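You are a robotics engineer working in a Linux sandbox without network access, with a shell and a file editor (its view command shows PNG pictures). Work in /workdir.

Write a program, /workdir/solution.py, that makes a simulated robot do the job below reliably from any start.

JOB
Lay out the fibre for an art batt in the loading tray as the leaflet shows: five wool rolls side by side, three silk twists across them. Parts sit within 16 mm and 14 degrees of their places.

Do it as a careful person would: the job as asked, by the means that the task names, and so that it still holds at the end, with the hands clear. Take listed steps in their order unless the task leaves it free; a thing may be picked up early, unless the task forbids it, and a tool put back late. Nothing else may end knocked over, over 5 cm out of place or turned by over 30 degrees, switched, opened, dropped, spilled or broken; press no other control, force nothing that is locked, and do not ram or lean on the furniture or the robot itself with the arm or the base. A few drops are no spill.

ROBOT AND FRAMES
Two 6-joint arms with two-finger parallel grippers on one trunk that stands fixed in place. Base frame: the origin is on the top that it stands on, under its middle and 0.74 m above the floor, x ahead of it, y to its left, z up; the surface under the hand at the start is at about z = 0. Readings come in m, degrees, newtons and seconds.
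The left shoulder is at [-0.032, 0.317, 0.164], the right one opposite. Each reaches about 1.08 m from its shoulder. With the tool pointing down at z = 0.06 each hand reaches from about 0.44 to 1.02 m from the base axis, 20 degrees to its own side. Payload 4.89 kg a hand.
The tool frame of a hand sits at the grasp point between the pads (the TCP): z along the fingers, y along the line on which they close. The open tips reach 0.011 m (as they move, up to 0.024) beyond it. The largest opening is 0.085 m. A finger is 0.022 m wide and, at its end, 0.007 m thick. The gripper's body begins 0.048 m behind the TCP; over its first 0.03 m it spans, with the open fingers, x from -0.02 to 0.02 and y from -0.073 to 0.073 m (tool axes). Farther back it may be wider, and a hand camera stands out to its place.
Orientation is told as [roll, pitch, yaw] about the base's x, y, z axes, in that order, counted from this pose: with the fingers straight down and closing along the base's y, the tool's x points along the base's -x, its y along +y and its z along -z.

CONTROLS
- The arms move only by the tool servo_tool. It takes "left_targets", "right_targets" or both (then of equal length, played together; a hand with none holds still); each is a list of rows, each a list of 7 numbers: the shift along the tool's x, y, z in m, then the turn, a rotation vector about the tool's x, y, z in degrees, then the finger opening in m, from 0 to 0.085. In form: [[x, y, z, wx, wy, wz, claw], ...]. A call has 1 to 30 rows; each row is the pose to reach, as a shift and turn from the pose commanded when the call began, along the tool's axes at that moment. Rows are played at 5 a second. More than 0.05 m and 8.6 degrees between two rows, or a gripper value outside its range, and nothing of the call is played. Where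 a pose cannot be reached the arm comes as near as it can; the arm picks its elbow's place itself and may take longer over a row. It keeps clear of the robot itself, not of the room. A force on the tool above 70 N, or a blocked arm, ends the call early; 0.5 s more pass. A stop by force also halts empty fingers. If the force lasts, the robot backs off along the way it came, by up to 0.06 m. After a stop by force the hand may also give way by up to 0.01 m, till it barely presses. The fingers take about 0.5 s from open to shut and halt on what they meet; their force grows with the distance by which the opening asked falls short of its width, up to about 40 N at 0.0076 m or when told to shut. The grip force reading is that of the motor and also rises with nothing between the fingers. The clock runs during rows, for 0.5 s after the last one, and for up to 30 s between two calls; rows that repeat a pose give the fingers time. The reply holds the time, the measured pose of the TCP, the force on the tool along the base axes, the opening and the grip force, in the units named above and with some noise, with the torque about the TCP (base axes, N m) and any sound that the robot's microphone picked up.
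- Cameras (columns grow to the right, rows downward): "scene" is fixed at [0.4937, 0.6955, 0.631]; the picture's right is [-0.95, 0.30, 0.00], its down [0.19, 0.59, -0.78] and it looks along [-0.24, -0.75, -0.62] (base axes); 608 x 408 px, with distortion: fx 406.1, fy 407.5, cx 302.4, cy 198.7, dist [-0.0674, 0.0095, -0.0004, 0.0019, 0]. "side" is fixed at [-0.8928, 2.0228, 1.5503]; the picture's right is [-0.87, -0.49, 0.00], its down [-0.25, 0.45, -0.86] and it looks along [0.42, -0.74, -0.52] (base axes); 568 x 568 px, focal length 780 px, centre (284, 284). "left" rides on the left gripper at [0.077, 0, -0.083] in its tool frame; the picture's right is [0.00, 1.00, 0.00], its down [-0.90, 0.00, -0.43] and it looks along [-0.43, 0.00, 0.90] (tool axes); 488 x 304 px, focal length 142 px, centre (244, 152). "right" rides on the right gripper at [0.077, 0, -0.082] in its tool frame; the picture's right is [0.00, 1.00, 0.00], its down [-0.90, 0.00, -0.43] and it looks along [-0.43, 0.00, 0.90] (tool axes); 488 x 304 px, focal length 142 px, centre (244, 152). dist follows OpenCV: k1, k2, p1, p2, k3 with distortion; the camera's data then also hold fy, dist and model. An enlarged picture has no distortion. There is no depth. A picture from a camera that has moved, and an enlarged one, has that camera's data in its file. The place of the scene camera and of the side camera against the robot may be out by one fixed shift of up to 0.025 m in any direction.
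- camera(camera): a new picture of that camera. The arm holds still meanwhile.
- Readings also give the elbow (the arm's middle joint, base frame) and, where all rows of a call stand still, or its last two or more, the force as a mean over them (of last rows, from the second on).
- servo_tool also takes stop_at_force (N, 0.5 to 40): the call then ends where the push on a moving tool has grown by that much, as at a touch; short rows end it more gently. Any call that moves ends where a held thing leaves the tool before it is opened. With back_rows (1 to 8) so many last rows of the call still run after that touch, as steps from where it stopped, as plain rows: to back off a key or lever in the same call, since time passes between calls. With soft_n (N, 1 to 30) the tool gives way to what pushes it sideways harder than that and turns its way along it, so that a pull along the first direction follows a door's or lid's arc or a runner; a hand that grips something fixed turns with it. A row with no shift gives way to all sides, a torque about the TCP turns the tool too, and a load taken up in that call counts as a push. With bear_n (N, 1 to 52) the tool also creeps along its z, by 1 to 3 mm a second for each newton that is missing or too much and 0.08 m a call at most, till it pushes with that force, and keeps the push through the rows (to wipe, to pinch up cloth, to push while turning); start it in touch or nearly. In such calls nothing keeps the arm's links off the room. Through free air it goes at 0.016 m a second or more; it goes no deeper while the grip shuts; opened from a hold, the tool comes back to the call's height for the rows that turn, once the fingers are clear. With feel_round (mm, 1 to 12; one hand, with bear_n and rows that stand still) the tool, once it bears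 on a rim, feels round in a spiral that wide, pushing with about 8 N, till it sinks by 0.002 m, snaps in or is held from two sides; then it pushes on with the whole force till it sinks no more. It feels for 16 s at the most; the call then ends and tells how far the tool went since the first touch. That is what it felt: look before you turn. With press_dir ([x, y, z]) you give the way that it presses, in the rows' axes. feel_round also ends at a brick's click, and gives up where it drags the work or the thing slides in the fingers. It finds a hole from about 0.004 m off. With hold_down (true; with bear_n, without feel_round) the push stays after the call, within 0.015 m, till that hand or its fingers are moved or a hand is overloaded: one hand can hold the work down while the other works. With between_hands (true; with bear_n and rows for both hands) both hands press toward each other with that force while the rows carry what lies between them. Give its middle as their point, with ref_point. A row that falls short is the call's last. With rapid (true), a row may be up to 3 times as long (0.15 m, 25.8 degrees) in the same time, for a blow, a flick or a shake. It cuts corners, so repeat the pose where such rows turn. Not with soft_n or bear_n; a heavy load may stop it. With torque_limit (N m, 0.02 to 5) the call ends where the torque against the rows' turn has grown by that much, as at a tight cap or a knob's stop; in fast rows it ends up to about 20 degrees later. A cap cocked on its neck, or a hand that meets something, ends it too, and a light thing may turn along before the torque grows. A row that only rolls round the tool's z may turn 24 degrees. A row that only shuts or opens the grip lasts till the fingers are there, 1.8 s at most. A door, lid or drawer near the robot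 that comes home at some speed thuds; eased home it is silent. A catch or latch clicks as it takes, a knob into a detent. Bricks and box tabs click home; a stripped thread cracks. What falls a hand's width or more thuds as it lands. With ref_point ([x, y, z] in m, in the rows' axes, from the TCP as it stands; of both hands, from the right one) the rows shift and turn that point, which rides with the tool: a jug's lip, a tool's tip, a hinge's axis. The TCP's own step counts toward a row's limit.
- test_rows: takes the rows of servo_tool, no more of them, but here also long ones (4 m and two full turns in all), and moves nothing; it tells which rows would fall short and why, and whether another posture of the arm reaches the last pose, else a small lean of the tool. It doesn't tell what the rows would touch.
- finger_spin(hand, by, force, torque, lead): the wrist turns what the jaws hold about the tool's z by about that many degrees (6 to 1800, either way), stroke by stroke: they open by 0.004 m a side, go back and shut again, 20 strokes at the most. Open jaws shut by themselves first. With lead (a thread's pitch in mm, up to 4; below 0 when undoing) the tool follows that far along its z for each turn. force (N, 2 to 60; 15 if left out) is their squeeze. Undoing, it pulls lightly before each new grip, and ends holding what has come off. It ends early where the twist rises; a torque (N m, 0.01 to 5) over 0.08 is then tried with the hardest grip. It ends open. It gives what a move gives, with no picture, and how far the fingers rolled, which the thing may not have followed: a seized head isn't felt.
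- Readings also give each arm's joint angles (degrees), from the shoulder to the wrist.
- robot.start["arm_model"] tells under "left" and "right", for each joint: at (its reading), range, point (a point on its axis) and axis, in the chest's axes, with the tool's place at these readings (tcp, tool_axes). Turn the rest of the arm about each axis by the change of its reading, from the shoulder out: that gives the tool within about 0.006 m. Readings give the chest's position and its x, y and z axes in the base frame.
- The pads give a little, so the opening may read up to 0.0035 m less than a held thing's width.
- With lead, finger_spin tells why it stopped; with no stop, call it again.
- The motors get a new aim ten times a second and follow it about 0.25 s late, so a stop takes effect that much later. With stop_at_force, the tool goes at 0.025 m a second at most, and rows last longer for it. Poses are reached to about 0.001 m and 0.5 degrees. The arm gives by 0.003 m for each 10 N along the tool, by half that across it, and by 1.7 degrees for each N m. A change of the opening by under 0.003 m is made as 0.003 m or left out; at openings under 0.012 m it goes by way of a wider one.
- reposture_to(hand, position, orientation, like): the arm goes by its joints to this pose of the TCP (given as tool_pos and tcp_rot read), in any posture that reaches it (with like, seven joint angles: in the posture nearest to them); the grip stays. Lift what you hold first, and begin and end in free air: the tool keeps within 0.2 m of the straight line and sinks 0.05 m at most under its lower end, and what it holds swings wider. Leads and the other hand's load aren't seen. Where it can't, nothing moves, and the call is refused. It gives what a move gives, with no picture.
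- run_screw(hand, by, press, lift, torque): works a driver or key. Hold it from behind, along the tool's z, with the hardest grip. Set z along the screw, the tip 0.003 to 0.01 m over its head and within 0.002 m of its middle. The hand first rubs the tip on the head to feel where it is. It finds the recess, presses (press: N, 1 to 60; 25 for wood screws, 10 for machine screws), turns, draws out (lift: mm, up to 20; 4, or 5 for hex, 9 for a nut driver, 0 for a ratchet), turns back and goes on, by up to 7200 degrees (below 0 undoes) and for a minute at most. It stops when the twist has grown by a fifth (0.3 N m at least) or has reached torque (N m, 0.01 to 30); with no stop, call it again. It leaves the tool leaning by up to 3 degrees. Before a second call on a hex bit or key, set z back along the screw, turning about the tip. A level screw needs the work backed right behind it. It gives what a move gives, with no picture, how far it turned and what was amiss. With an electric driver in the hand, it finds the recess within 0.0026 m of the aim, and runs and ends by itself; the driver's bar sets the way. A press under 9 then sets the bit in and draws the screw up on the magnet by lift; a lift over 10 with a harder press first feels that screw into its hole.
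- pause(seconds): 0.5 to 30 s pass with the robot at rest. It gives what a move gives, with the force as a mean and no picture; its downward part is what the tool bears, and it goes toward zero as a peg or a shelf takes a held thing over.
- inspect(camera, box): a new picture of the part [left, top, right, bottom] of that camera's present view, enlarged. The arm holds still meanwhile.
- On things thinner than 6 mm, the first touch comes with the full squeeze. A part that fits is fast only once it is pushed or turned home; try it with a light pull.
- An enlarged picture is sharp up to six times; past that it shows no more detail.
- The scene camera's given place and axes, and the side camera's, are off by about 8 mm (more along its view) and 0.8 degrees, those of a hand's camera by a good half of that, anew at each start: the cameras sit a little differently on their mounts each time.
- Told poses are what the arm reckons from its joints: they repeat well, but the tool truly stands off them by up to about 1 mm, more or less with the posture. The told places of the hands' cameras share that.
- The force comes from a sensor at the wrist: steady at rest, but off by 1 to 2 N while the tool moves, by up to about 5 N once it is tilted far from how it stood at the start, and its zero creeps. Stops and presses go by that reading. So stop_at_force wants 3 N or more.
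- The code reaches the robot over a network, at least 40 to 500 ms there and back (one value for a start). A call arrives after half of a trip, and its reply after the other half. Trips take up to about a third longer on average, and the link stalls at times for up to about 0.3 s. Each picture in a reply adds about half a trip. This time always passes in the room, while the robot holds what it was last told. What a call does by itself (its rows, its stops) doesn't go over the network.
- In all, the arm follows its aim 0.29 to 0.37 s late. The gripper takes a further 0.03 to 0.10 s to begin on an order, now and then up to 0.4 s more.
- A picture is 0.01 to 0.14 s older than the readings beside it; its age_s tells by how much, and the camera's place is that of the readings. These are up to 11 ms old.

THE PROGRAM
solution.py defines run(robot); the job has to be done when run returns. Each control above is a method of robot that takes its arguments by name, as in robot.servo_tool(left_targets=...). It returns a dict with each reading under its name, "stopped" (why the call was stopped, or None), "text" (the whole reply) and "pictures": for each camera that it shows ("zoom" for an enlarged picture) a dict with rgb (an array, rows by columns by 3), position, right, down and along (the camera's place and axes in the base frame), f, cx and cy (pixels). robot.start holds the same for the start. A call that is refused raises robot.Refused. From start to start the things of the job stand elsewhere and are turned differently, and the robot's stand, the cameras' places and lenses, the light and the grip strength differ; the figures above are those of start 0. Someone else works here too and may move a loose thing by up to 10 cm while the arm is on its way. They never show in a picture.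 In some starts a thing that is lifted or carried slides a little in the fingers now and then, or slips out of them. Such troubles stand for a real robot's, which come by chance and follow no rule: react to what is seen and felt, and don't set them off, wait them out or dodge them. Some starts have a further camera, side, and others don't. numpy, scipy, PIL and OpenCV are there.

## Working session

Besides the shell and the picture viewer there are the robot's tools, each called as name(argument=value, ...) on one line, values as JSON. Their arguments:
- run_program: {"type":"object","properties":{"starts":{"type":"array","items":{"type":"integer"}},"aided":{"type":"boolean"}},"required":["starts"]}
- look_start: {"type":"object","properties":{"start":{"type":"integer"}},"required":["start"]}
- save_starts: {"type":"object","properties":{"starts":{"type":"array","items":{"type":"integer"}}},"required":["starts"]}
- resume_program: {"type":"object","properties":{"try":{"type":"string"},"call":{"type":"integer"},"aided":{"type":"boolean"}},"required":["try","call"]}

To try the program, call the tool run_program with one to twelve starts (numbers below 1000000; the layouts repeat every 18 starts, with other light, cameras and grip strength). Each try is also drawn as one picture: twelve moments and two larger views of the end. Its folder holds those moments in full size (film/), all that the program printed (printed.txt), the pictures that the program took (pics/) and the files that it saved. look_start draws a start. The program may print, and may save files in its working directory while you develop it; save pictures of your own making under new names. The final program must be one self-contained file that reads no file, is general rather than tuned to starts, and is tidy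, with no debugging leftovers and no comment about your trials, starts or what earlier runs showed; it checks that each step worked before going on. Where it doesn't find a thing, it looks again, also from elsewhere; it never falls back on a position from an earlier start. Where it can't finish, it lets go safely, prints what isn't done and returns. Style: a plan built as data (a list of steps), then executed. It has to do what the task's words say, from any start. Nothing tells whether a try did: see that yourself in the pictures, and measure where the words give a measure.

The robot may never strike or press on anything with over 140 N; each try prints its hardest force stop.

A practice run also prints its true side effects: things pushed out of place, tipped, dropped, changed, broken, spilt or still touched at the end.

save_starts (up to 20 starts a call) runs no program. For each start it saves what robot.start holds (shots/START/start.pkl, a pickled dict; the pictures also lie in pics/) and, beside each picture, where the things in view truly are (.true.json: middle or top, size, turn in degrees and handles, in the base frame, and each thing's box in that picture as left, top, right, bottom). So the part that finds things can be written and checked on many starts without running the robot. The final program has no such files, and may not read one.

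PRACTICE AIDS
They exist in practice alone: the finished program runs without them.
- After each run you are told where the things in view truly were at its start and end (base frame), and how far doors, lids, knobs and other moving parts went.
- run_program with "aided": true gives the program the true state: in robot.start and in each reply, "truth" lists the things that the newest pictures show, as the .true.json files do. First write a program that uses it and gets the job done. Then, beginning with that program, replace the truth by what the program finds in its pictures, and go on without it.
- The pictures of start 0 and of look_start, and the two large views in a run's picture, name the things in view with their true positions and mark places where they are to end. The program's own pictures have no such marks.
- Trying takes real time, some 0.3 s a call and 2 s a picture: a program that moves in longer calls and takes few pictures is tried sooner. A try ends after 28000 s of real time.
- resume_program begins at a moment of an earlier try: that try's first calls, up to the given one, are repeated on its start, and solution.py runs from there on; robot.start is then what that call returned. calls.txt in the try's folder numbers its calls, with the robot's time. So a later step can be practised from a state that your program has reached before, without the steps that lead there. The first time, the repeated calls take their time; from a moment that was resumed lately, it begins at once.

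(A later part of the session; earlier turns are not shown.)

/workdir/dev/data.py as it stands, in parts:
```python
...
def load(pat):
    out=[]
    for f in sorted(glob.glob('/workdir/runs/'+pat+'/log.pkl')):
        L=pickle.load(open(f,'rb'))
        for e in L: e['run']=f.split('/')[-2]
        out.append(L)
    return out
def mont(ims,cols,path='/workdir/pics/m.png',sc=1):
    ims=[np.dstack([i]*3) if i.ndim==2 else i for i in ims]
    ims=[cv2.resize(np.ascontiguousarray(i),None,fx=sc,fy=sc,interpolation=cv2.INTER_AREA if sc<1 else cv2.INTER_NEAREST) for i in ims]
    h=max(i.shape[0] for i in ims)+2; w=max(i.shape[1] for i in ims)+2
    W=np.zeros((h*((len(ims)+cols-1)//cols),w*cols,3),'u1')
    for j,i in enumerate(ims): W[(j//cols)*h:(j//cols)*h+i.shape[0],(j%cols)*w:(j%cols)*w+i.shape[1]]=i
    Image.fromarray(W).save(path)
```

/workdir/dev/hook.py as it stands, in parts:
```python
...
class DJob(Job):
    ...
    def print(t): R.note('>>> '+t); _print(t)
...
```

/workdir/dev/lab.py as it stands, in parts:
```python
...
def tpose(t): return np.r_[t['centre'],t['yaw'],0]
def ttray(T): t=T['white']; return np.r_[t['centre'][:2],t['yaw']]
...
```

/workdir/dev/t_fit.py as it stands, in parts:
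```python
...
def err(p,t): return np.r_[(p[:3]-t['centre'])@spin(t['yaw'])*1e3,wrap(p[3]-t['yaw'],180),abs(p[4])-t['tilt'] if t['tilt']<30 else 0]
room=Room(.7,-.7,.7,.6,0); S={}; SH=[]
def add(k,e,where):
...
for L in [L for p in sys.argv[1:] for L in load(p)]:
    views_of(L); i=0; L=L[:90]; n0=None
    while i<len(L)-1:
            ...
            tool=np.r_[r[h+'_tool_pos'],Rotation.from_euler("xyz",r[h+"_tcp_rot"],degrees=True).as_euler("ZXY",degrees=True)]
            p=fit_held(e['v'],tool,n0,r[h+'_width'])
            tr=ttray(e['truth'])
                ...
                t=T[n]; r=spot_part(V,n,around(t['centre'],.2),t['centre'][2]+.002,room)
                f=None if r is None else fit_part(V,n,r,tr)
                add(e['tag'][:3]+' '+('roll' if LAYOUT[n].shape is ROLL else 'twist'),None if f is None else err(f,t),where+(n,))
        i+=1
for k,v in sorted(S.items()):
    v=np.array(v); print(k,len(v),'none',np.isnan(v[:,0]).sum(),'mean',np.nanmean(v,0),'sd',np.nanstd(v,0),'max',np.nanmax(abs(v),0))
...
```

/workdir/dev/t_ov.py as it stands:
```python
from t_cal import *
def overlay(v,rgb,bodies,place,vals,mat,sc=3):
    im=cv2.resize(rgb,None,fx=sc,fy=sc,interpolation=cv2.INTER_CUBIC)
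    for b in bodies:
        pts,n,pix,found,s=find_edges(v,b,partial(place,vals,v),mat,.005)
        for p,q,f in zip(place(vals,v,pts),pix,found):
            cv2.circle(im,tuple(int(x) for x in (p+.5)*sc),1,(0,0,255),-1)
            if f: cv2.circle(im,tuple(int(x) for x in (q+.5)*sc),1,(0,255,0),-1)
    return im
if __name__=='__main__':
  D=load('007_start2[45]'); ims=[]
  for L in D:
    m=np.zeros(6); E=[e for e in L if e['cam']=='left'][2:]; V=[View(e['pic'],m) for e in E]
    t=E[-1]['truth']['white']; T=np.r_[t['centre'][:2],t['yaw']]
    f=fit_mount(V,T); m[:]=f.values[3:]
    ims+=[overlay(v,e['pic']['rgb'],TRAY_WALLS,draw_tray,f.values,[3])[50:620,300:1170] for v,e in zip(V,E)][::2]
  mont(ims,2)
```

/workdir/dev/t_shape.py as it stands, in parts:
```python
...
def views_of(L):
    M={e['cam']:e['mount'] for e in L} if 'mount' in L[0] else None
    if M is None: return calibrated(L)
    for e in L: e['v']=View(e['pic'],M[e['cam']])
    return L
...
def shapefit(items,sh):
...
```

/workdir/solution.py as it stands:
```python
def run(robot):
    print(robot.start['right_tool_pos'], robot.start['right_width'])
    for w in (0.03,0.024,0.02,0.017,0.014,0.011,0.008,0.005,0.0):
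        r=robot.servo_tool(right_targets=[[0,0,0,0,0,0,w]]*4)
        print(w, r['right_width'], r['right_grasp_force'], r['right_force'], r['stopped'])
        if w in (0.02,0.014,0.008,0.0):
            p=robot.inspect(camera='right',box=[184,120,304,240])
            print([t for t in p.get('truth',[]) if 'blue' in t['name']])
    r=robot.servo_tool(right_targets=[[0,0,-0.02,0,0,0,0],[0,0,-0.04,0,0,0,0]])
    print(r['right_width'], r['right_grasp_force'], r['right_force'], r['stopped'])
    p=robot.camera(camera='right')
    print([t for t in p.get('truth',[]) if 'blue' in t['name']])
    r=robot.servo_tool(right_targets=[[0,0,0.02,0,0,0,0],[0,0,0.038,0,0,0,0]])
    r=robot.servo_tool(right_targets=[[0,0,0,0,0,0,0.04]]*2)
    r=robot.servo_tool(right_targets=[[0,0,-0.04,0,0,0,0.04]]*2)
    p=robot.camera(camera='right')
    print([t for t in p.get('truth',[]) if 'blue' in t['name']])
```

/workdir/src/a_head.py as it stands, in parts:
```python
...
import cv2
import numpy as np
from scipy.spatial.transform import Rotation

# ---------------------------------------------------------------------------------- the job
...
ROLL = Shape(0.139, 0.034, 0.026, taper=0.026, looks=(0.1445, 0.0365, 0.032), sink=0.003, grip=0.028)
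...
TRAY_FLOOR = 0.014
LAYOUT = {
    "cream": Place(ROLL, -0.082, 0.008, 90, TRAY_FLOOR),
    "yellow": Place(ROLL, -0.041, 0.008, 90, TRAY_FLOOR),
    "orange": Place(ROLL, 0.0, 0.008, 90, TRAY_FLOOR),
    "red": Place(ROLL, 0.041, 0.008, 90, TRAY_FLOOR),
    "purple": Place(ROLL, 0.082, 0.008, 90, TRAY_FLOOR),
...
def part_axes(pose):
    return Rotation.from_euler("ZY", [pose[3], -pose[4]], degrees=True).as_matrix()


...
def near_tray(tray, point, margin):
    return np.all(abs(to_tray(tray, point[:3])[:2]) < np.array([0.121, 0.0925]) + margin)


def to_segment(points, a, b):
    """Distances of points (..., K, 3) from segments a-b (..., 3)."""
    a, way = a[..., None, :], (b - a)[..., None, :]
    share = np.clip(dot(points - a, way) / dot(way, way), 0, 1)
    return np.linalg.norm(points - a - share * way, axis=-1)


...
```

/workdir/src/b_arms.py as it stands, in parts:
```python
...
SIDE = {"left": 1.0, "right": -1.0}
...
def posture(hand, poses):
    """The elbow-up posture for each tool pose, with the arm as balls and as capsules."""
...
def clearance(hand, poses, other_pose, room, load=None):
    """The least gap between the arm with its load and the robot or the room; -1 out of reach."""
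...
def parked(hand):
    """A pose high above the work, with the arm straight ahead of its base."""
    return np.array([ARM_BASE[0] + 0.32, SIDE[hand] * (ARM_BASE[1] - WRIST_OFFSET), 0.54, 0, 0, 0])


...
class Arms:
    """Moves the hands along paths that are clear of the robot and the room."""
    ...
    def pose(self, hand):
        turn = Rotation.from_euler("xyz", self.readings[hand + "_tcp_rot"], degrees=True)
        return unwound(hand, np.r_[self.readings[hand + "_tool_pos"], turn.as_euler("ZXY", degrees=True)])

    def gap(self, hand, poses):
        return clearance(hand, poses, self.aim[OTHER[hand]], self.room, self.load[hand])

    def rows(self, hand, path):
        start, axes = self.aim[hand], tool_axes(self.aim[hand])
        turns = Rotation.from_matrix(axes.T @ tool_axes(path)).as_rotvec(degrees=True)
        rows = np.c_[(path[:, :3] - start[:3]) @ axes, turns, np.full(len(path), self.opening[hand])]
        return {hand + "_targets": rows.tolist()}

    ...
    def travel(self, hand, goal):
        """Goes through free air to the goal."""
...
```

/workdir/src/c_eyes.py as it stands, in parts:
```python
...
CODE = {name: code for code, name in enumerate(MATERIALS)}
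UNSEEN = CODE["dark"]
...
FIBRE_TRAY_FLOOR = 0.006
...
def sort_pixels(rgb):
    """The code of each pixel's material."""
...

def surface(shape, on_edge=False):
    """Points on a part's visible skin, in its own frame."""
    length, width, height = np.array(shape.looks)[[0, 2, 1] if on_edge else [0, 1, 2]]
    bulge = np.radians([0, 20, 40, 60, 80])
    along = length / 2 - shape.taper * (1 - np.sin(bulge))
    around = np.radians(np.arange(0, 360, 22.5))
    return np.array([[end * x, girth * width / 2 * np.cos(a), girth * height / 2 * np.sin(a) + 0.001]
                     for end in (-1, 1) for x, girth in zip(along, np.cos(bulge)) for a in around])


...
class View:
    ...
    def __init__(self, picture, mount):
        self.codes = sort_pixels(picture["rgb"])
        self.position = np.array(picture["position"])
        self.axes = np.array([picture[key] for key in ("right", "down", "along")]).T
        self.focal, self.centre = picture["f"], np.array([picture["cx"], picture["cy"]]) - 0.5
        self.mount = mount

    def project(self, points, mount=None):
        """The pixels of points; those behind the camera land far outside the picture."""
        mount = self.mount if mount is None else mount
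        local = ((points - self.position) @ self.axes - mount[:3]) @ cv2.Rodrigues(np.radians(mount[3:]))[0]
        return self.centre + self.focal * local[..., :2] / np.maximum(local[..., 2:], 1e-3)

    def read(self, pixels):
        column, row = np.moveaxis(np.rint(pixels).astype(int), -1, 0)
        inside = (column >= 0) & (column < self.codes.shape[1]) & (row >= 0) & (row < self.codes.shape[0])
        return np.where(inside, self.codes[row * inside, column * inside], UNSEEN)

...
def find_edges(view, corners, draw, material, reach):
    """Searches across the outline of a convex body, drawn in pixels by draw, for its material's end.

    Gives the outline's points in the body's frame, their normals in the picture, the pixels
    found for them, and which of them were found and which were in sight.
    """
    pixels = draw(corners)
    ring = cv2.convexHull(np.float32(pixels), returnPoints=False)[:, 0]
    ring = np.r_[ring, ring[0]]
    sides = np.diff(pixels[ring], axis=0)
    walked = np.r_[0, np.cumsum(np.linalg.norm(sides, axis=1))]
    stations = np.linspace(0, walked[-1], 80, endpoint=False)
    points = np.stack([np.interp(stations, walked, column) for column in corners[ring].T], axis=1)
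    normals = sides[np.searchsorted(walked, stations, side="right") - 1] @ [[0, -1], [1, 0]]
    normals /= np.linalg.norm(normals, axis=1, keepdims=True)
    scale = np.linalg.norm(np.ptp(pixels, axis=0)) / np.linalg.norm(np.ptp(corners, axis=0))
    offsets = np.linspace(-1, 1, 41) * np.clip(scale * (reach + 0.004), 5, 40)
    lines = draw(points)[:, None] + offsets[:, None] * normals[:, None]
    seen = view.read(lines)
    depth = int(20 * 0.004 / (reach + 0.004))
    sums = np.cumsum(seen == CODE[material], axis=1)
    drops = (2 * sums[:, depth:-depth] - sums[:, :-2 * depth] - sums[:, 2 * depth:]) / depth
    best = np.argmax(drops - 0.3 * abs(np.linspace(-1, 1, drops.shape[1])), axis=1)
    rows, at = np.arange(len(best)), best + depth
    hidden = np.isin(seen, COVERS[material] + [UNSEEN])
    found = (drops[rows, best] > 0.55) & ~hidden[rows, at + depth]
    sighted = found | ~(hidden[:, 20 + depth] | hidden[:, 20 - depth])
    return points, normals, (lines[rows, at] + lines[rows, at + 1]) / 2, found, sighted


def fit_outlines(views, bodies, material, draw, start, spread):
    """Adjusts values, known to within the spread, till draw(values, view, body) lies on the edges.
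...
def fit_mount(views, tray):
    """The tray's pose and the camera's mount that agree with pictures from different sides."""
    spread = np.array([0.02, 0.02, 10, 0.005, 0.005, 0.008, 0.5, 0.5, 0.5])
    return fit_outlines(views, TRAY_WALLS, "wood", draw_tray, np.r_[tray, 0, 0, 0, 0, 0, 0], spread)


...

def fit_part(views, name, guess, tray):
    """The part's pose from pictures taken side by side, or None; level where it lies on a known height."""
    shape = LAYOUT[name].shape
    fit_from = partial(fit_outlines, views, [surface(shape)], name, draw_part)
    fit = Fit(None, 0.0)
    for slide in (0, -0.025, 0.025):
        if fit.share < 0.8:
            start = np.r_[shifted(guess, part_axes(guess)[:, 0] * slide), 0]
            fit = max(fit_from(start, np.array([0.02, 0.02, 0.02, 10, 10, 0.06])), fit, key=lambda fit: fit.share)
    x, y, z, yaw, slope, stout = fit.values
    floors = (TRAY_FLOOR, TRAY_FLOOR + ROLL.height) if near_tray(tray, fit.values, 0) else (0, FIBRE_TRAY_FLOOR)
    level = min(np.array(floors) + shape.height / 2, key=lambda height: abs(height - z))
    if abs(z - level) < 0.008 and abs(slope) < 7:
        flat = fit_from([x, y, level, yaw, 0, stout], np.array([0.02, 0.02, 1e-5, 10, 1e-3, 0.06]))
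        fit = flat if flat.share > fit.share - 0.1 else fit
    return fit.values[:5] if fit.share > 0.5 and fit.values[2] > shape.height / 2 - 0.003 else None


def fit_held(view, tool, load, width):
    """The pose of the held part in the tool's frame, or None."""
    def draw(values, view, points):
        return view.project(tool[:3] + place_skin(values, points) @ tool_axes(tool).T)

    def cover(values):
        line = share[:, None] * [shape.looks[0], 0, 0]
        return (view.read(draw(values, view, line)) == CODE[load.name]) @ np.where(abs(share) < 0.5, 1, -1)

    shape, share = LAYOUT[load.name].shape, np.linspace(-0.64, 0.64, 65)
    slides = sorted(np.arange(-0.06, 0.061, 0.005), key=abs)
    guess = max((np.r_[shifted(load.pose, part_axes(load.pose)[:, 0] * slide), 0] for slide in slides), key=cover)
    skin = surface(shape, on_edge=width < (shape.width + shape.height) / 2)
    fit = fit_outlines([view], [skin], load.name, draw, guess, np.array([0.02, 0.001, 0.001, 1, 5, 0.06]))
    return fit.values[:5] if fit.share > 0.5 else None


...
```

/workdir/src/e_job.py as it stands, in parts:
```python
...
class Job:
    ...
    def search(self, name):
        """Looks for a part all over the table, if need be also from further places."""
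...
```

View /workdir/pics/m.png

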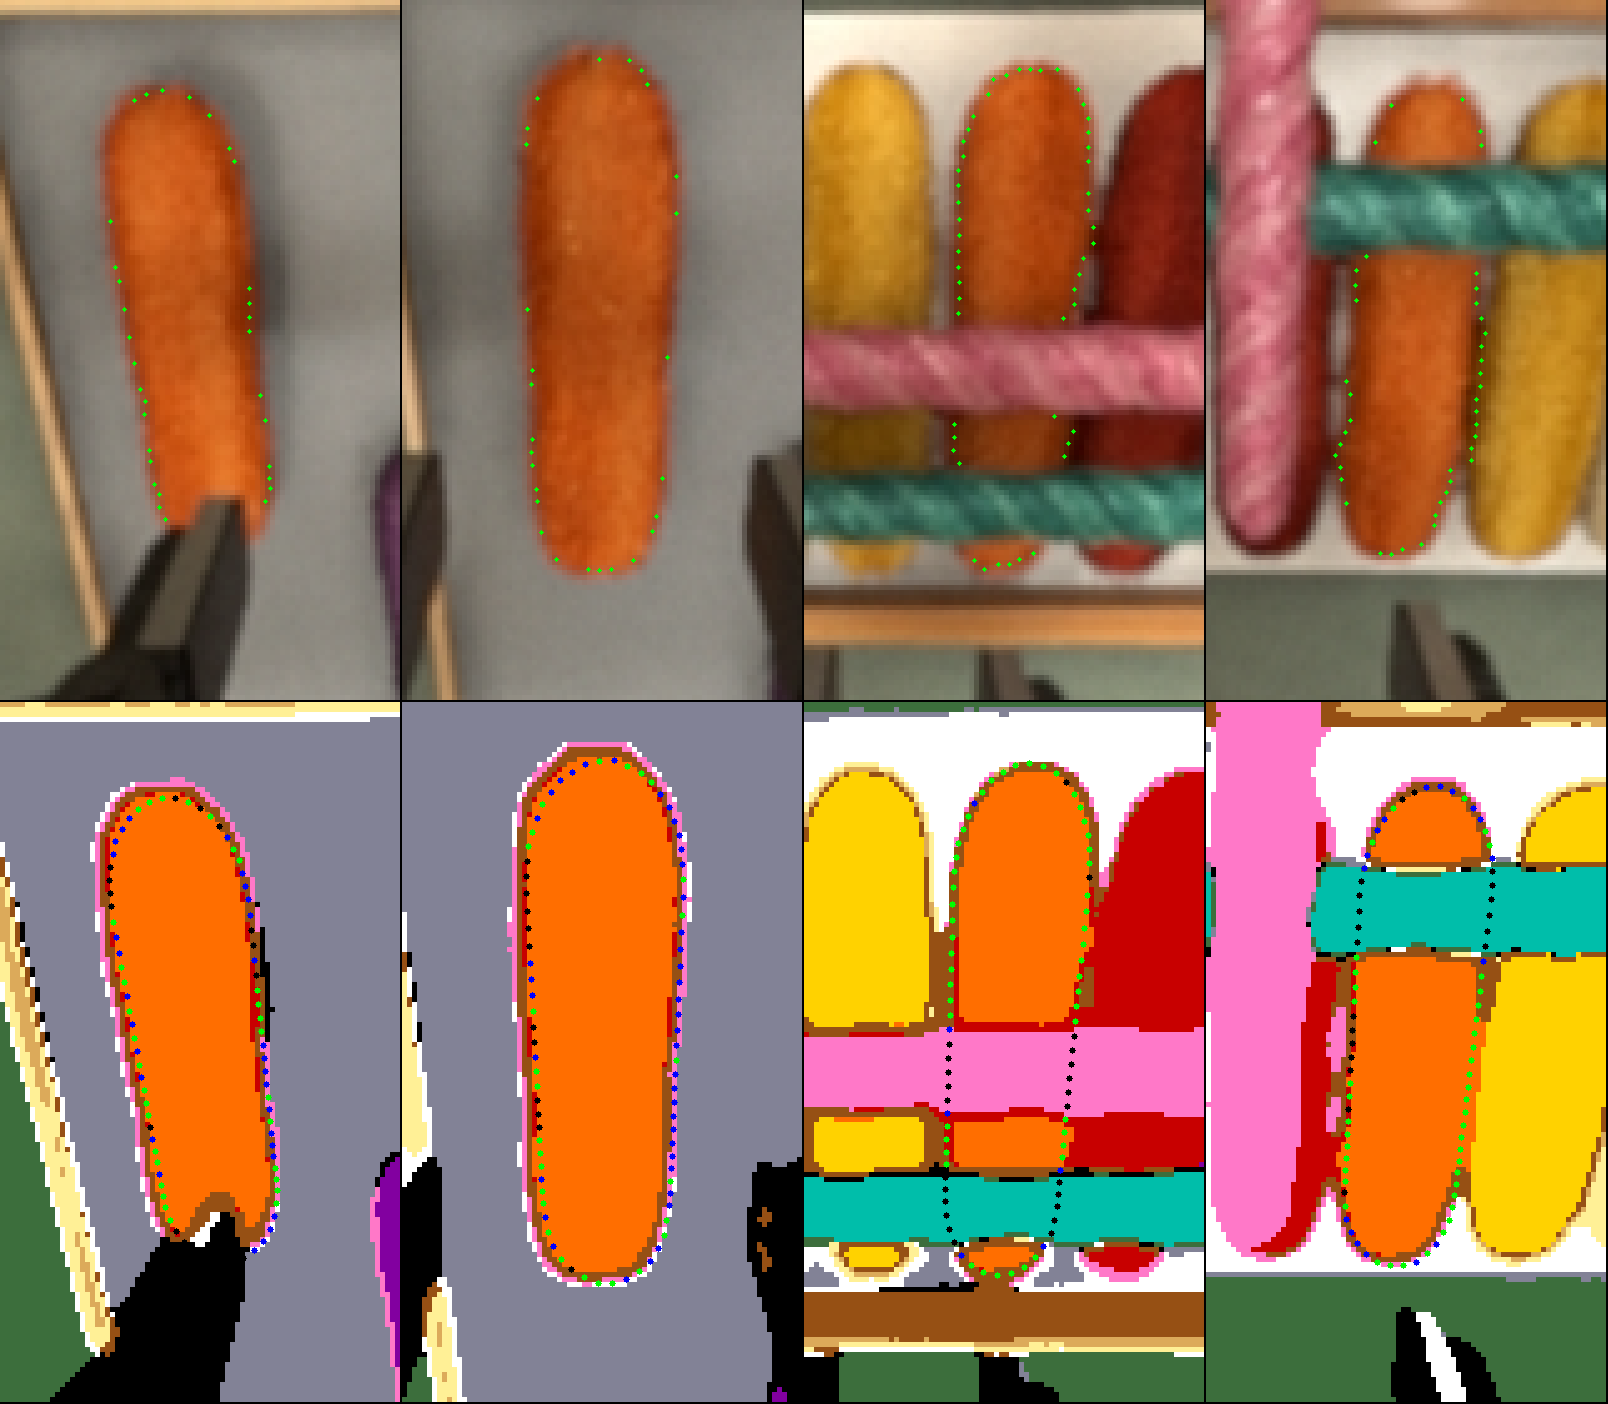

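```bash
cd /workdir/dev && cat t_cal.py | head -20; cat t_shape.py | head -14; ls ../runs/*/log.pkl; nproc; time python t_fit.py '010_*' '009_*' 2>&1 | tail -32
```

```text
import sys,time
from data import *
exec(open('/workdir/src/a_head.py').read()+open('/workdir/src/b_arms.py').read()+open('/workdir/src/c_eyes.py').read())
np.set_printoptions(precision=1,suppress=True,linewidth=200)
PAL=np.array([[60,110,60],[130,130,150],[255,255,255],[150,80,20],[220,170,90],[0,0,0],[140,220,255],[255,240,150],[255,210,0],[255,110,0],[200,0,0],[130,0,160],[0,190,170],[255,120,200],[0,50,255]],'u1')
if __name__=='__main__':
  D=load('007_*'); ims=[]
  for L in D:
    for h in('left','right'):
        m=np.zeros(6); E=[e for e in L if e['cam']==h]; t0=time.time()
        V=[View(e['pic'],m) for e in E]; t1=time.time()
        t=E[-1]['truth']['white']; T=np.r_[t['centre'][:2],t['yaw']]
        er=lambda x: None if x is None else np.r_[(x[:2]-T[:2])*1e3,wrap(x[2]-T[2])]
        tr=spot_tray(V[:2],(0.0,0.7,-.5,.5)); t2=time.time()
        f=fit_mount(V[2:],tr if tr is not None else T); m[:]=f.values[3:]
        print(E[0]['run'][-2:],h[0],er(tr),er(f.values),m*[1e3,1e3,1e3,1,1,1],round(f.share,2),*[er(fit_tray([v],T)) for v in V[2:]],'%.1f %.1f %.1f'%(t1-t0,t2-t1,time.time()-t2))
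        if h=='left' and len(ims)<12 and int(E[0]['run'][-2:])%2: ims+=[PAL[v.codes] for v in (V[0],V[1],V[-1])]
  mont(ims,3)
from t_ov import *
from lab import *
from scipy.optimize import least_squares
def views_of(L):
    M={e['cam']:e['mount'] for e in L} if 'mount' in L[0] else None
    if M is None: return calibrated(L)
    for e in L: e['v']=View(e['pic'],M[e['cam']])
    return L
def tp(t): return tpose(t)
def shapefit(items,sh):
    x=np.array([*sh.looks,sh.taper,0.])
    def body(x): return surface(Shape(0,0,0,x[3],0,x[:3]))+[0,0,x[4]]
    for it in range(4):
        S=[]
../runs/007_start18/log.pkl
../runs/007_start19/log.pkl
../runs/007_start20/log.pkl
../runs/007_start21/log.pkl
../runs/007_start22/log.pkl
../runs/007_start23/log.pkl
../runs/007_start24/log.pkl
../runs/007_start25/log.pkl
../runs/007_start26/log.pkl
../runs/007_start27/log.pkl
../runs/007_start28/log.pkl
../runs/007_start29/log.pkl
../runs/008_start36/log.pkl
../runs/008_start37/log.pkl
../runs/009_start36/log.pkl
../runs/009_start37/log.pkl
../runs/009_start38/log.pkl
../runs/009_start39/log.pkl
../runs/010_start36/log.pkl
../runs/010_start37/log.pkl
../runs/010_start38/log.pkl
../runs/010_start39/log.pkl
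../runs/010_start40/log.pkl
../runs/010_start41/log.pkl
2
('rt37', 52, 'blue') app twist [-0.9  1.3  6.  -0.6  0. ]
('rt38', 27, 'orange') app roll None
('rt38', 77, 'orange') che roll None
('rt38', 87, 'orange') che roll [ 0.3  1.1  2.8 -1.   6.7]
('rt38', 87, 'red') che roll [ 1.9 -0.8  5.5 -2.1  7.4]
('rt39', 38, 'orange') che roll [ 2.2  1.2 -1.8  1.   5.6]
('rt39', 52, 'blue') app twist [-1.  -0.7 -6.  -0.3  0. ]
('rt40', 28, 'red') app roll [ 0.1  0.4 -6.   1.   0. ]
('rt40', 30) held roll [-0.4  1.  -5.5 -0.3  2.4]
('rt40', 31) held roll [-0.4  1.1 -5.7 -0.3 -3. ]
('rt40', 40, 'teal') app twist [ 1.1 -2.2 -6.  -0.3  0. ]
('rt40', 52, 'blue') app twist [ 0.7 -1.2 -6.  -0.   0. ]
('rt40', 55) held twist [-1.3 -1.4 -6.3 -0.5 -2. ]
('rt41', 37) held roll [ 0.1 -0.   5.   0.   3. ]
('rt41', 38, 'orange') che roll [ 2.5 -0.2  3.2 -0.1  7.3]
('rt41', 48) held twist [-3.6 -0.7 -4.4  0.4 -0. ]
('rt36', 77) held twist [-2.5  0.5  6.   0.2  0.5]
('rt36', 78) held twist [-1.5  0.5  6.   0.3  0.4]
('rt36', 79) held twist [-1.6  0.6  5.8  0.3  0.2]
('rt38', 31) held roll [-0.6 -0.5  5.  -0.6  1.6]
('rt39', 62, 'orange') che roll [-2.  -0.7  1.7 -1.1  5.7]
('rt39', 80, 'orange') che roll [-2.5  3.3 -4.6 -2.7  7.4]
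('rt39', 86, 'orange') che roll [-2.1 -0.9  1.9 -0.7  5.2]
app roll 52 none 1 mean [ 0.5  0.  -0.2 -0.1 -0.1] sd [1.  0.9 0.9 0.4 0.3] max [2.6 2.1 6.  1.  1. ]
app twist 73 none 0 mean [-0.6 -0.  -0.2  0.   0. ] sd [0.9 0.8 1.4 0.3 0.4] max [2.4 2.2 6.  0.7 2.3]
che roll 338 none 1 mean [ 0.1 -0.3  0.  -0.2  0.1] sd [1.1 1.1 0.5 0.6 0.9] max [2.6 3.3 5.5 2.7 7.4]
che twist 67 none 0 mean [0.2 0.  0.  0.1 0. ] sd [1.4 0.9 0.1 0.3 0.1] max [2.5 2.3 0.6 0.7 1. ]
held roll 101 none 0 mean [ 0.4 -0.   0.3 -0.2 -0.2] sd [0.9 0.9 1.3 0.4 1.1] max [2.7 2.4 5.7 1.7 3. ]
held twist 73 none 0 mean [-0.1 -0.  -0.   0.  -0.1] sd [1.7 0.8 2.1 0.3 1.8] max [4.2 2.  6.3 0.8 3.9]
puttray 96 none 0 mean [ 0.8 -0.6  0.  -0.1  0. ] sd [0.8 1.1 0.  0.4 0. ] max [2.9 3.3 0.  1.  0. ]
tray 89 none 0 mean [ 0.8 -0.5  0.  -0.2  0. ] sd [0.9 0.8 0.  0.3 0. ] max [2.8 2.5 0.  0.9 0. ]
put share [43.6 60.5 69.2 75.6]
real	1m11.237s
user	1m9.310s
sys	0m2.112s
```

```bash
cd /workdir && cp -r src src_v1 && python - <<'E'
p='src/c_eyes.py'; s=open(p).read()
s=s.replace('''def surface(shape, on_edge=False):
    """Points on a part's visible skin, in its own frame."""
    length, width, height = np.array(shape.looks)[[0, 2, 1] if on_edge else [0, 1, 2]]
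''','''def without_fringes(codes):
    """Gives the mixed pixels along blurred borders the code of the nearest even patch."""
    square = np.ones((3, 3), np.uint8)
    mixed = cv2.erode(codes, square) != cv2.dilate(codes, square)
    return codes[tuple(distance_transform_edt(mixed, return_distances=False, return_indices=True))]


def surface(shape):
    """Points on a part's visible skin, in its own frame."""
    length, width, height = shape.looks
''')
s=s.replace('''        self.codes = sort_pixels(picture["rgb"])
''','''        self.codes = sort_pixels(picture["rgb"])
        self.patches = without_fringes(self.codes)
''')
s=s.replace('''    def read(self, pixels):
''','''    def read(self, pixels, patches=False):
''').replace('''self.codes[row * inside, column * inside], UNSEEN)''','''(self.patches if patches else self.codes)[row * inside, column * inside], UNSEEN)''')
s=s.replace("seen = view.read(lines)","seen = view.read(lines, patches=True)")
s=s.replace("def fit_held(view, tool, load, width):","def fit_held(view, tool, load):")
s=s.replace('''    skin = surface(shape, on_edge=width < (shape.width + shape.height) / 2)
    fit = fit_outlines([view], [skin], load.name''','''    fit = fit_outlines([view], [surface(shape)], load.name''')
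s=s.replace('''    floors = (TRAY_FLOOR, TRAY_FLOOR + ROLL.height) if near_tray(tray, fit.values, 0) else (0, FIBRE_TRAY_FLOOR)
    level = min(np.array(floors) + shape.height / 2, key=lambda height: abs(height - z))
''','''    level = floor_under(views, shape, fit.values, tray) + shape.height / 2
''')
s=s.replace('''def fit_part(views, name, guess, tray):''','''def floor_under(views, shape, pose, tray):
    """The height of what a part lies on: the table, a fibre tray, the loading tray or the rolls."""
    if near_tray(tray, pose, 0):
        return min(TRAY_FLOOR, TRAY_FLOOR + ROLL.height, key=lambda floor: abs(floor + shape.height / 2 - pose[2]))
    beside = [[x * shape.length, y * (shape.width / 2 + 0.006), -shape.height / 2]
              for x in np.linspace(-0.5, 0.5, 20) for y in (-1, 1)]
    seen = np.array([view.read(view.project(pose[:3] + beside @ part_axes(pose).T)) for view in views])
    return FIBRE_TRAY_FLOOR if np.sum(seen == CODE["grey"]) > np.sum(seen == CODE["table"]) else 0.0


def fit_part(views, name, guess, tray):''')
open(p,'w').write(s)
p='src/a_head.py'; s=open(p).read()
s=s.replace("import numpy as np\n","import numpy as np\nfrom scipy.ndimage import distance_transform_edt\n")
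open(p,'w').write(s)
p='dev/t_fit.py'; s=open(p).read()
s=s.replace(",r[h+'_width'])",")")
s=s.replace("views_of(L); i=0; L=L[:90]; n0=None","""views_of(L); i=0; L=L[:120]; n0=None
    for h in SIDE:
        E=[e for e in L if e['cam']==h and e['tag'].startswith('cal')][-3:]
        if E:
            f=fit_mount([e['v'] for e in E],ttray(E[-1]['truth'])); E[0]['v'].mount[:]=f.values[3:]; MS.append(f.share)""")
s=s.replace("S={}; SH=[]","S={}; SH=[]; MS=[]; PS={}")
s=s.replace("                f=None if r is None else fit_part(V,n,r,tr)\n","""                f=None if r is None else fit_part(V,n,r,tr)
                if f is not None:
                    g=fit_outlines(V,[surface(LAYOUT[n].shape)],n,draw_part,np.r_[f,0],np.array([.02,.02,1e-5,10,1e-3,.06])); PS.setdefault((e['tag'][:3],n),[]).append((g.share,g.values[5]))
""")
s+="print('mount share',np.percentile(MS,[0,5,25,50])*100)\nfor k,v in sorted(PS.items()): v=np.array(v)*100; print(k,len(v),np.percentile(v[:,0],[0,5,25,50]),'stout',np.percentile(v[:,1],[5,50,95]))\n"
open(p,'w').write(s)
E
cd dev; time python t_fit.py '010_*' '009_*' 2>&1 | tail -52
```

```text
('rt36', 48) held twist [-1.9 -0.  -2.  -0.1  4.3]
('rt37', 72) held twist [ 1.8  0.1 -2.2  0.4  5. ]
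('rt38', 75) held twist [-0.1  0.3 -2.  -0.6  4.7]
('rt38', 91, 'red') che roll [-9.9 -3.  -3.3 -2.4  9.3]
('rt40', 30) held roll [ 0.1  0.8 -5.5 -0.3  2.7]
('rt40', 31) held roll [-0.2  1.  -5.6 -0.3 -2.3]
('rt40', 54) held twist [-0.3 -1.2 -5.6 -0.8  4.3]
('rt40', 55) held twist [-1.  -1.2 -6.  -0.5 -1. ]
('rt41', 37) held roll [ 0.3 -0.2  4.9  0.   2.3]
('rt41', 48) held twist [-6.  -0.8 -6.   0.4 -0.4]
('rt36', 77) held twist [-3.4  0.4  5.8  0.2 -0.2]
('rt36', 78) held twist [-1.8  0.1  5.8  0.3  0.8]
('rt36', 79) held twist [-2.5  0.4  5.9  0.3  0.1]
('rt36', 97) held twist [-0.3  0.5  5.5 -0.1 -2.7]
('rt36', 98) held twist [-0.3  0.9  5.7  0.3  0.7]
('rt36', 99) held twist [-0.9  0.3  5.6  0.   0.7]
('rt36', 100, 'purple') che roll [-1.8 -2.5 -1.   1.  -7. ]
('rt36', 106, 'purple') che roll [-1.1 -1.3 -1.   0.  -5. ]
('rt38', 31) held roll [-0.5 -0.1  5.  -0.6  2.1]
app roll 52 none 0 mean [ 0.5  0.2 -0.1 -0.1 -0.1] sd [1.1 0.9 0.3 0.4 0.3] max [2.4 2.5 1.  0.8 1. ]
app twist 88 none 0 mean [-0.5 -0.1 -0.2 -0.  -0. ] sd [0.9 0.8 0.7 0.4 0.3] max [2.2 2.4 2.8 0.9 2. ]
che roll 393 none 0 mean [ 0.2 -0.3 -0.  -0.2 -0. ] sd [1.2 0.8 0.2 0.6 0.6] max [9.9 3.  3.3 2.4 9.3]
che twist 88 none 0 mean [ 0.  -0.  -0.2  0.   0.1] sd [1.1 0.9 0.7 0.5 0.3] max [2.4 1.8 3.6 1.4 1.9]
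held roll 101 none 0 mean [ 0.3 -0.1  0.3 -0.2 -0.3] sd [0.7 0.8 1.2 0.4 0.9] max [2.4 2.4 5.6 1.7 2.9]
held twist 91 none 0 mean [0.1 0.1 0.2 0.  0.1] sd [2.3 0.7 2.3 0.3 2.1] max [6.  2.  6.  0.8 5. ]
puttray 107 none 0 mean [ 0.8 -0.2  0.  -0.2  0. ] sd [0.7 0.8 0.  0.3 0. ] max [2.1 2.  0.  0.8 0. ]
tray 100 none 0 mean [ 0.7 -0.3  0.  -0.2  0. ] sd [0.7 0.6 0.  0.3 0. ] max [2.5 1.6 0.  0.8 0. ]
put share [67.  69.4 80.3 85.5]
mount share [78.6 80.9 86.8 88.4]
('app', 'blue') 20 [90.9 94.7 96.8 98.5] stout [-0.7  3.8  6. ]
('app', 'cream') 11 [95.8 95.9 97.4 98.6] stout [1.4 6.7 7.8]
('app', 'orange') 11 [93.  93.8 95.4 97.2] stout [5.1 5.8 9.9]
('app', 'pink') 21 [73.3 81.8 92.9 97.3] stout [ 0.2  7.7 11.4]
('app', 'purple') 10 [95.9 95.9 96.2 97.2] stout [0.8 1.7 4.5]
('app', 'red') 10 [77.5 78.2 85.8 97.2] stout [4.5 6.2 9.7]
('app', 'teal') 47 [94.4 94.7 96.  98.4] stout [-4.5  1.5  4.9]
('app', 'yellow') 10 [92.1 93.  95.1 97.3] stout [6.5 7.6 8.2]
('che', 'blue') 15 [96.2 96.2 97.5 98.8] stout [-5.4 -3.7 -2.1]
('che', 'cream') 100 [72.7 86.7 95.  97.5] stout [0.7 4.8 8.8]
('che', 'orange') 78 [75.6 80.9 93.5 96.5] stout [0.9 4.2 8.9]
('che', 'pink') 32 [87.1 93.2 96.1 97.5] stout [-2.1 -0.2  7. ]
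('che', 'purple') 58 [82.1 86.8 93.1 96. ] stout [1.8 7.  9.8]
('che', 'red') 68 [60.  73.4 88.5 94.2] stout [ 0.7  5.1 10.4]
('che', 'teal') 41 [81.2 83.8 97.5 98.8] stout [-5.5 -3.7 -1.5]
('che', 'yellow') 89 [ 80.5  87.2  97.1 100. ] stout [-0.2  3.5  7. ]
real	1m46.178s
user	1m43.230s
sys	0m2.638s
```

```bash
cd /workdir/dev && sed -n 10,60p t_shape.py
```

```text
def shapefit(items,sh):
    x=np.array([*sh.looks,sh.taper,0.])
    def body(x): return surface(Shape(0,0,0,x[3],0,x[:3]))+[0,0,x[4]]
    for it in range(4):
        S=[]
        for v,n,p in items:
            pts,nr,pix,f,s=find_edges(v,body(x),partial(draw_part,p,v),n,.008)
            if f.sum()>55: S.append((v,p,nr[f],pix[f]))
        def res(x):
            b=body(x); return np.concatenate([((draw_part(p,v,b)@nr.T).max(0)-(pix*nr).sum(1)) for v,p,nr,pix in S])
        r=least_squares(res,x,loss='soft_l1',diff_step=1e-3,x_scale=1e-3); x=r.x
    return x*1e3,len(S),np.std(r.fun)
if __name__=='__main__':
    D=[views_of(L) for p in sys.argv[1:] for L in load(p)]
    for n in LAYOUT:
      for tags in (("app",),):
        it=[(e['v'],n,tp(e['truth'][n])) for L in D for e in L if e['tag'][:3] in tags and n in e['fresh'] and e['truth'][n]['tilt']==0 and (lambda d:np.linalg.norm(d)<.26 and d@e['v'].axes[:,2]>.1)(e['truth'][n]['centre']-e['v'].position) and e['truth'][n]['centre'][2]<.021][:40]
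        if len(it)>2:
            try: print(n,tags,*shapefit(it,LAYOUT[n].shape))
            except Exception as ex: print(n,ex)
    L=D[0]; ims=[]
    for i in (40,41,42,54,55,68):
        e=L[i]; ims.append(cv2.resize(e['pic']['rgb'],None,fx=2.5,fy=2.5,interpolation=cv2.INTER_CUBIC)[30:630,300:930])
    ims+=[cv2.resize(PAL[L[i]['v'].codes],None,fx=2.5,fy=2.5,interpolation=0)[30:630,300:930] for i in (42,54,55)]
    mont(ims,3)
```

```bash
cd /workdir/dev && cat > t_x.py <<'E'
from t_shape import *
def tp6(t): return np.r_[tpose(t),0]
D=[views_of(L) for p in ('010_*','009_*') for L in load(p)]
for sh in (ROLL,TWIST):
  for tags in ('approach','check_tray','check_load'):
    it=[(e['v'],n,tp6(e['truth'][n])) for L in D for e in L for n in LAYOUT if LAYOUT[n].shape is sh and e['tag']==tags and n in e['fresh'] and e['truth'][n]['tilt']==0 and (lambda d:np.linalg.norm(d)<.26 and d@e['v'].axes[:,2]>.05)(e['truth'][n]['centre']-e['v'].position) and (tags!='check_load' or e['load'][0]==n)]
    it=it[::max(1,len(it)//80)]
    try: print(sh.length,tags,*shapefit(it,sh))
    except Exception as ex: print(tags,len(it),ex)
ims=[]
for L in D[:6]:
    E=[e for e in L if e['tag']=='check_load' and LAYOUT[e['load'][0]].shape is TWIST]
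    e=E[1]; n=e['load'][0]; t=e['truth'][n]
    ims.append(overlay(e['v'],e['pic']['rgb'],[surface(TWIST)],draw_part,tp6(t),n,3)[0:800,560:900])
mont(ims,6)
E
python t_x.py
```

```text
approach 91 Shape.__new__() missing 1 required positional argument: 'grip'
check_tray 84 Shape.__new__() missing 1 required positional argument: 'grip'
check_load 13 Shape.__new__() missing 1 required positional argument: 'grip'
approach 82 Shape.__new__() missing 1 required positional argument: 'grip'
check_tray 94 Shape.__new__() missing 1 required positional argument: 'grip'
check_load 21 Shape.__new__() missing 1 required positional argument: 'grip'
```

View /workdir/pics/m.png

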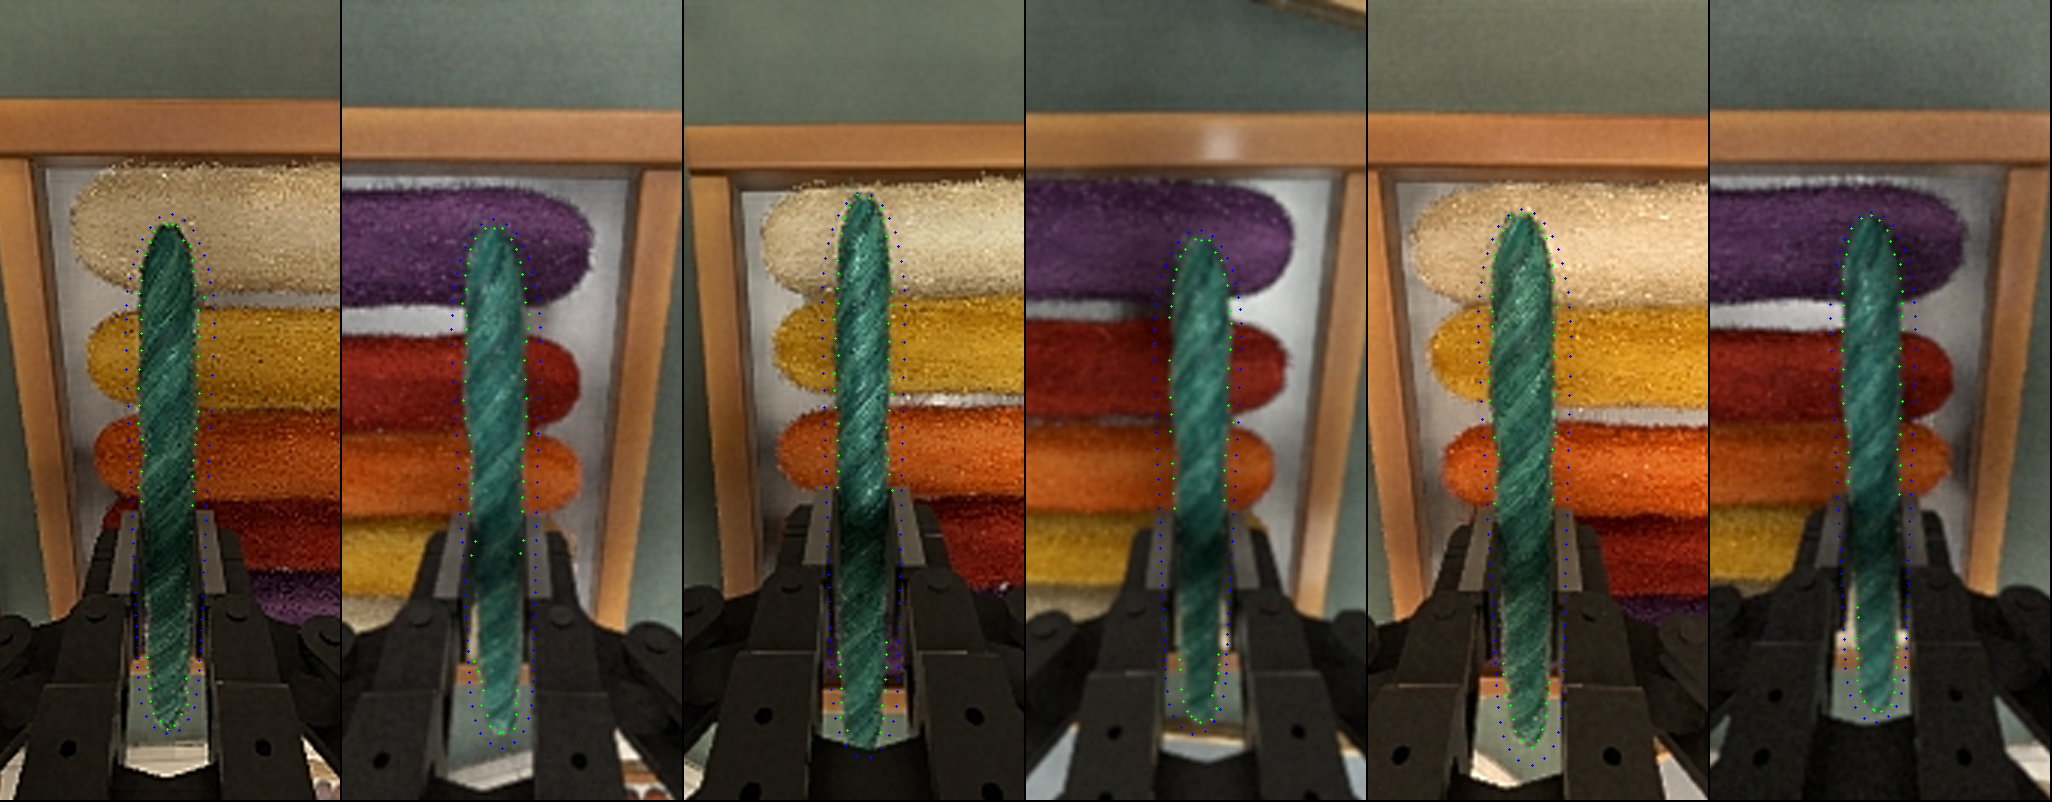

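```bash
cd /workdir/dev && sed -i 's/Shape(0,0,0,x\[3\],0,x\[:3\])/Shape(0,0,0,x[3],x[:3],0,0)/' t_shape.py && python t_x.py
```

```text
0.139 approach [145.7  39.3  31.7  26.1   0.8] 56 1.3975390632013567
0.139 check_tray [144.5  39.4  37.2  27.5   1.6] 74 1.125598241947292
0.139 check_load [145.3  39.8  43.6  23.8  -3.9] 13 1.828066170135203
0.168 approach [175.5  23.3  15.8  25.6   1.5] 72 1.3065231900798244
0.168 check_tray [173.6  21.7  21.6  22.2  -0. ] 94 1.047191107662263
0.168 check_load [174.7  17.2  39.2  19.7  -7.4] 16 1.6258550670391658
```

```bash
cd /workdir && grep -h "test \|path" runs/0{08,09,10}_*/notes.txt | cut -c1-260; python - <<'E'
import pickle
L=pickle.load(open('runs/010_start38/log.pkl','rb'))
for i in range(69,76):
    e=L[i]; c=e['cam']; print(i,e['n'],e['tag'],c,e['read'][c+'_tool_pos'],e['read'][c+'_tcp_rot'],e['read'][c+'_joint angles'])
E
```

```text
[377 p72 t415] test right hand would fall short: row 1 (row 1: the arm would meet the robot's body; short by 0.036 m and 0.0 degrees; no clear posture reaches the last pose from here; it does with the tool turned by [12.
[377 p72 t415] >>> lay: the right arm cannot follow its path
[383 p73 t422] test right hand would fall short: row 1 (row 1: the arm would meet the robot's body; short by 0.037 m and 0.0 degrees; no clear posture reaches the last pose from here; it does with the tool turned by [12.
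[383 p73 t422] >>> lay: the right arm cannot follow its path
69 368 approach left [0.2603, 0.3235, 0.1258] [0.3, 40.5, -95.2] [28.5, -18.0, 0.0, 143.4, 107.0, 126.8, -60.7]
70 371 approach left [0.2024, 0.3474, 0.1026] [0.2, 40.1, -95.4] [29.9, -27.2, 0.0, 151.6, 105.3, 125.9, -59.3]
71 376 approach right [0.2508, 0.4491, 0.1101] [0.0, 0.3, 84.3] [69.0, 66.5, 0.0, 20.7, 86.9, 90.1, -15.3]
72 382 approach right [0.2519, 0.4504, 0.1115] [0.1, 0.1, -95.7] [68.9, 66.4, 0.0, 20.9, 87.4, 90.1, 164.6]
73 388 approach left [0.2595, 0.3238, 0.1256] [-0.1, 40.1, -95.7] [28.3, -18.4, 0.0, 143.5, 107.0, 126.5, -61.4]
74 391 approach left [0.2021, 0.3477, 0.102] [0.1, 40.0, -95.6] [29.8, -27.4, 0.0, 151.8, 105.6, 125.9, -59.6]
75 400 check_load left [0.202, 0.3474, 0.1023] [0.0, 39.9, -95.6] [29.8, -27.3, 0.0, 151.7, 105.4, 125.8, -59.6]
```

```bash
cd /workdir/dev && cat > t_x.py <<'E'
from lab import *
np.set_printoptions(precision=3,suppress=True)
for p in ([.2508,.4491,.11,84.3,0,0],[.23,.43,.105,84.3,0,0],[.207,.409,.102,84.3,0,0],[.207,.409,.03,84.3,0,0]):
    p=np.array(p); arm=posture('right',p)
    print(clearance('right',p,parked('left'),None))
    for i,(a,b,r) in enumerate(TRUNK+posture('left',parked('left')).capsules):
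        g=(to_segment(arm.balls,a,b)-arm.radii-r)[0]; j=g.argmin()
        if g[j]<.06: print('   cap',i,'ball',j,g[j].round(3),arm.balls[0,j])
E
python t_x.py; grep -rh "would fall short" ../runs/00[1-6]*/printed.txt | head -3 | cut -c1-300
```

```text
[0.032]
   cap 2 ball 12 0.043 [ 0.062 -0.005  0.338]
   cap 3 ball 2 0.043 [0.193 0.455 0.16 ]
   cap 4 ball 2 0.056 [0.193 0.455 0.16 ]
   cap 8 ball 9 0.032 [0.333 0.31  0.352]
[0.018]
   cap 2 ball 12 0.041 [ 0.048 -0.026  0.38 ]
   cap 3 ball 2 0.018 [0.172 0.436 0.155]
   cap 4 ball 2 0.032 [0.172 0.436 0.155]
   cap 8 ball 9 0.041 [0.315 0.292 0.347]
[-0.006]
   cap 2 ball 12 0.04 [ 0.035 -0.046  0.412]
   cap 3 ball 2 -0.006 [0.149 0.415 0.152]
   cap 4 ball 2 0.008 [0.149 0.415 0.152]
   cap 5 ball 10 0.039 [0.174 0.315 0.344]
   cap 8 ball 9 0.051 [0.294 0.273 0.344]
[-0.006]
   cap 2 ball 12 0.036 [ 0.039 -0.033  0.393]
   cap 3 ball 2 -0.006 [0.149 0.415 0.08 ]
   cap 4 ball 6 0.038 [0.207 0.409 0.16 ]
   cap 5 ball 10 0.02 [0.174 0.315 0.272]
left [0.05, 0.25, 0.01] -90 3 {'stopped': None, 'text': "left hand would fall short: row 2, 3 (row 2: the arm would meet the robot's body; short by 0.035 m and 11.0 degrees; no clear posture reaches the last pose from here; it does with the tool turned by [21.0, 21.0, 0.0] degrees about the base axe
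left [0.05, 0.25, 0.01] 0 2 {'stopped': None, 'text': "left hand would fall short: row 1, 2 (row 1: the arm would meet the robot's body; short by 0.027 m and 0.0 degrees; no clear posture reaches the last pose from here; it does with the tool turned by [21.0, 21.0, 0.0] degrees about the base axes)"
left [0.05, 0.25, 0.01] 90 3 {'stopped': None, 'text': "left hand would fall short: row 2, 3 (row 2: the arm would meet the robot's body; short by 0.065 m and 22.0 degrees; no clear posture reaches the last pose from here; it does with the tool turned by [0.0, -15.0, 0.0] degrees about the base axes
```

```bash
cd /workdir && cat src/a_head.py src/b_arms.py > solution.py && cat >> solution.py <<'E'
import re,pickle
def run(robot):
    A=Arms(robot); out=[]
    for h in ('left','right'): A.travel(h,parked(h))
    for h in ('right','left'):
        s=-SIDE[h]; A.opening[h]=0.04
        for yaw in (0,90,180,-90):
            try: A.travel(h,np.array([.33,s*.3,.11,yaw*s,0,0]))
            except Setback as e: print(e); continue
            for y0,x1,y1,z,pitch in ((.42,.15,.42,.11,0),(.42,.15,.42,.03,0),(.3,.1,.33,.11,0),(.3,.1,.33,.03,0),(.2,.04,.27,.11,0),(.2,.04,.27,.03,0),(.15,.02,.15,.11,0),(.15,.02,.15,.03,0)):
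                a=A.aim[h]; p0=np.r_[.3,s*y0,z,a[3],0,pitch]; p1=np.r_[x1,s*y1,z,a[3],0,pitch]
                path=np.linspace(p0,p1,29)
                t=robot.test_rows(**A.rows(h,path))['text']
                m=re.search(r'\(row (\d+): ([^;]*);',t)
                if m:
                    i=int(m.group(1))-1; g=A.gap(h,path)
                    print(h,yaw,path[i,:3].round(3),m.group(2)[:34],'gap before %.3f at %.3f'%(g[max(i-1,0)],g[i])); out.append((h,path[max(i-1,0)],path[i],m.group(2)))
                else: print(h,yaw,p1[:3],'ok gap %.3f'%A.gap(h,path).min())
        A.travel(h,parked(h))
    pickle.dump(out,open('lim.pkl','wb'))
E
```

```text
(no output)
```

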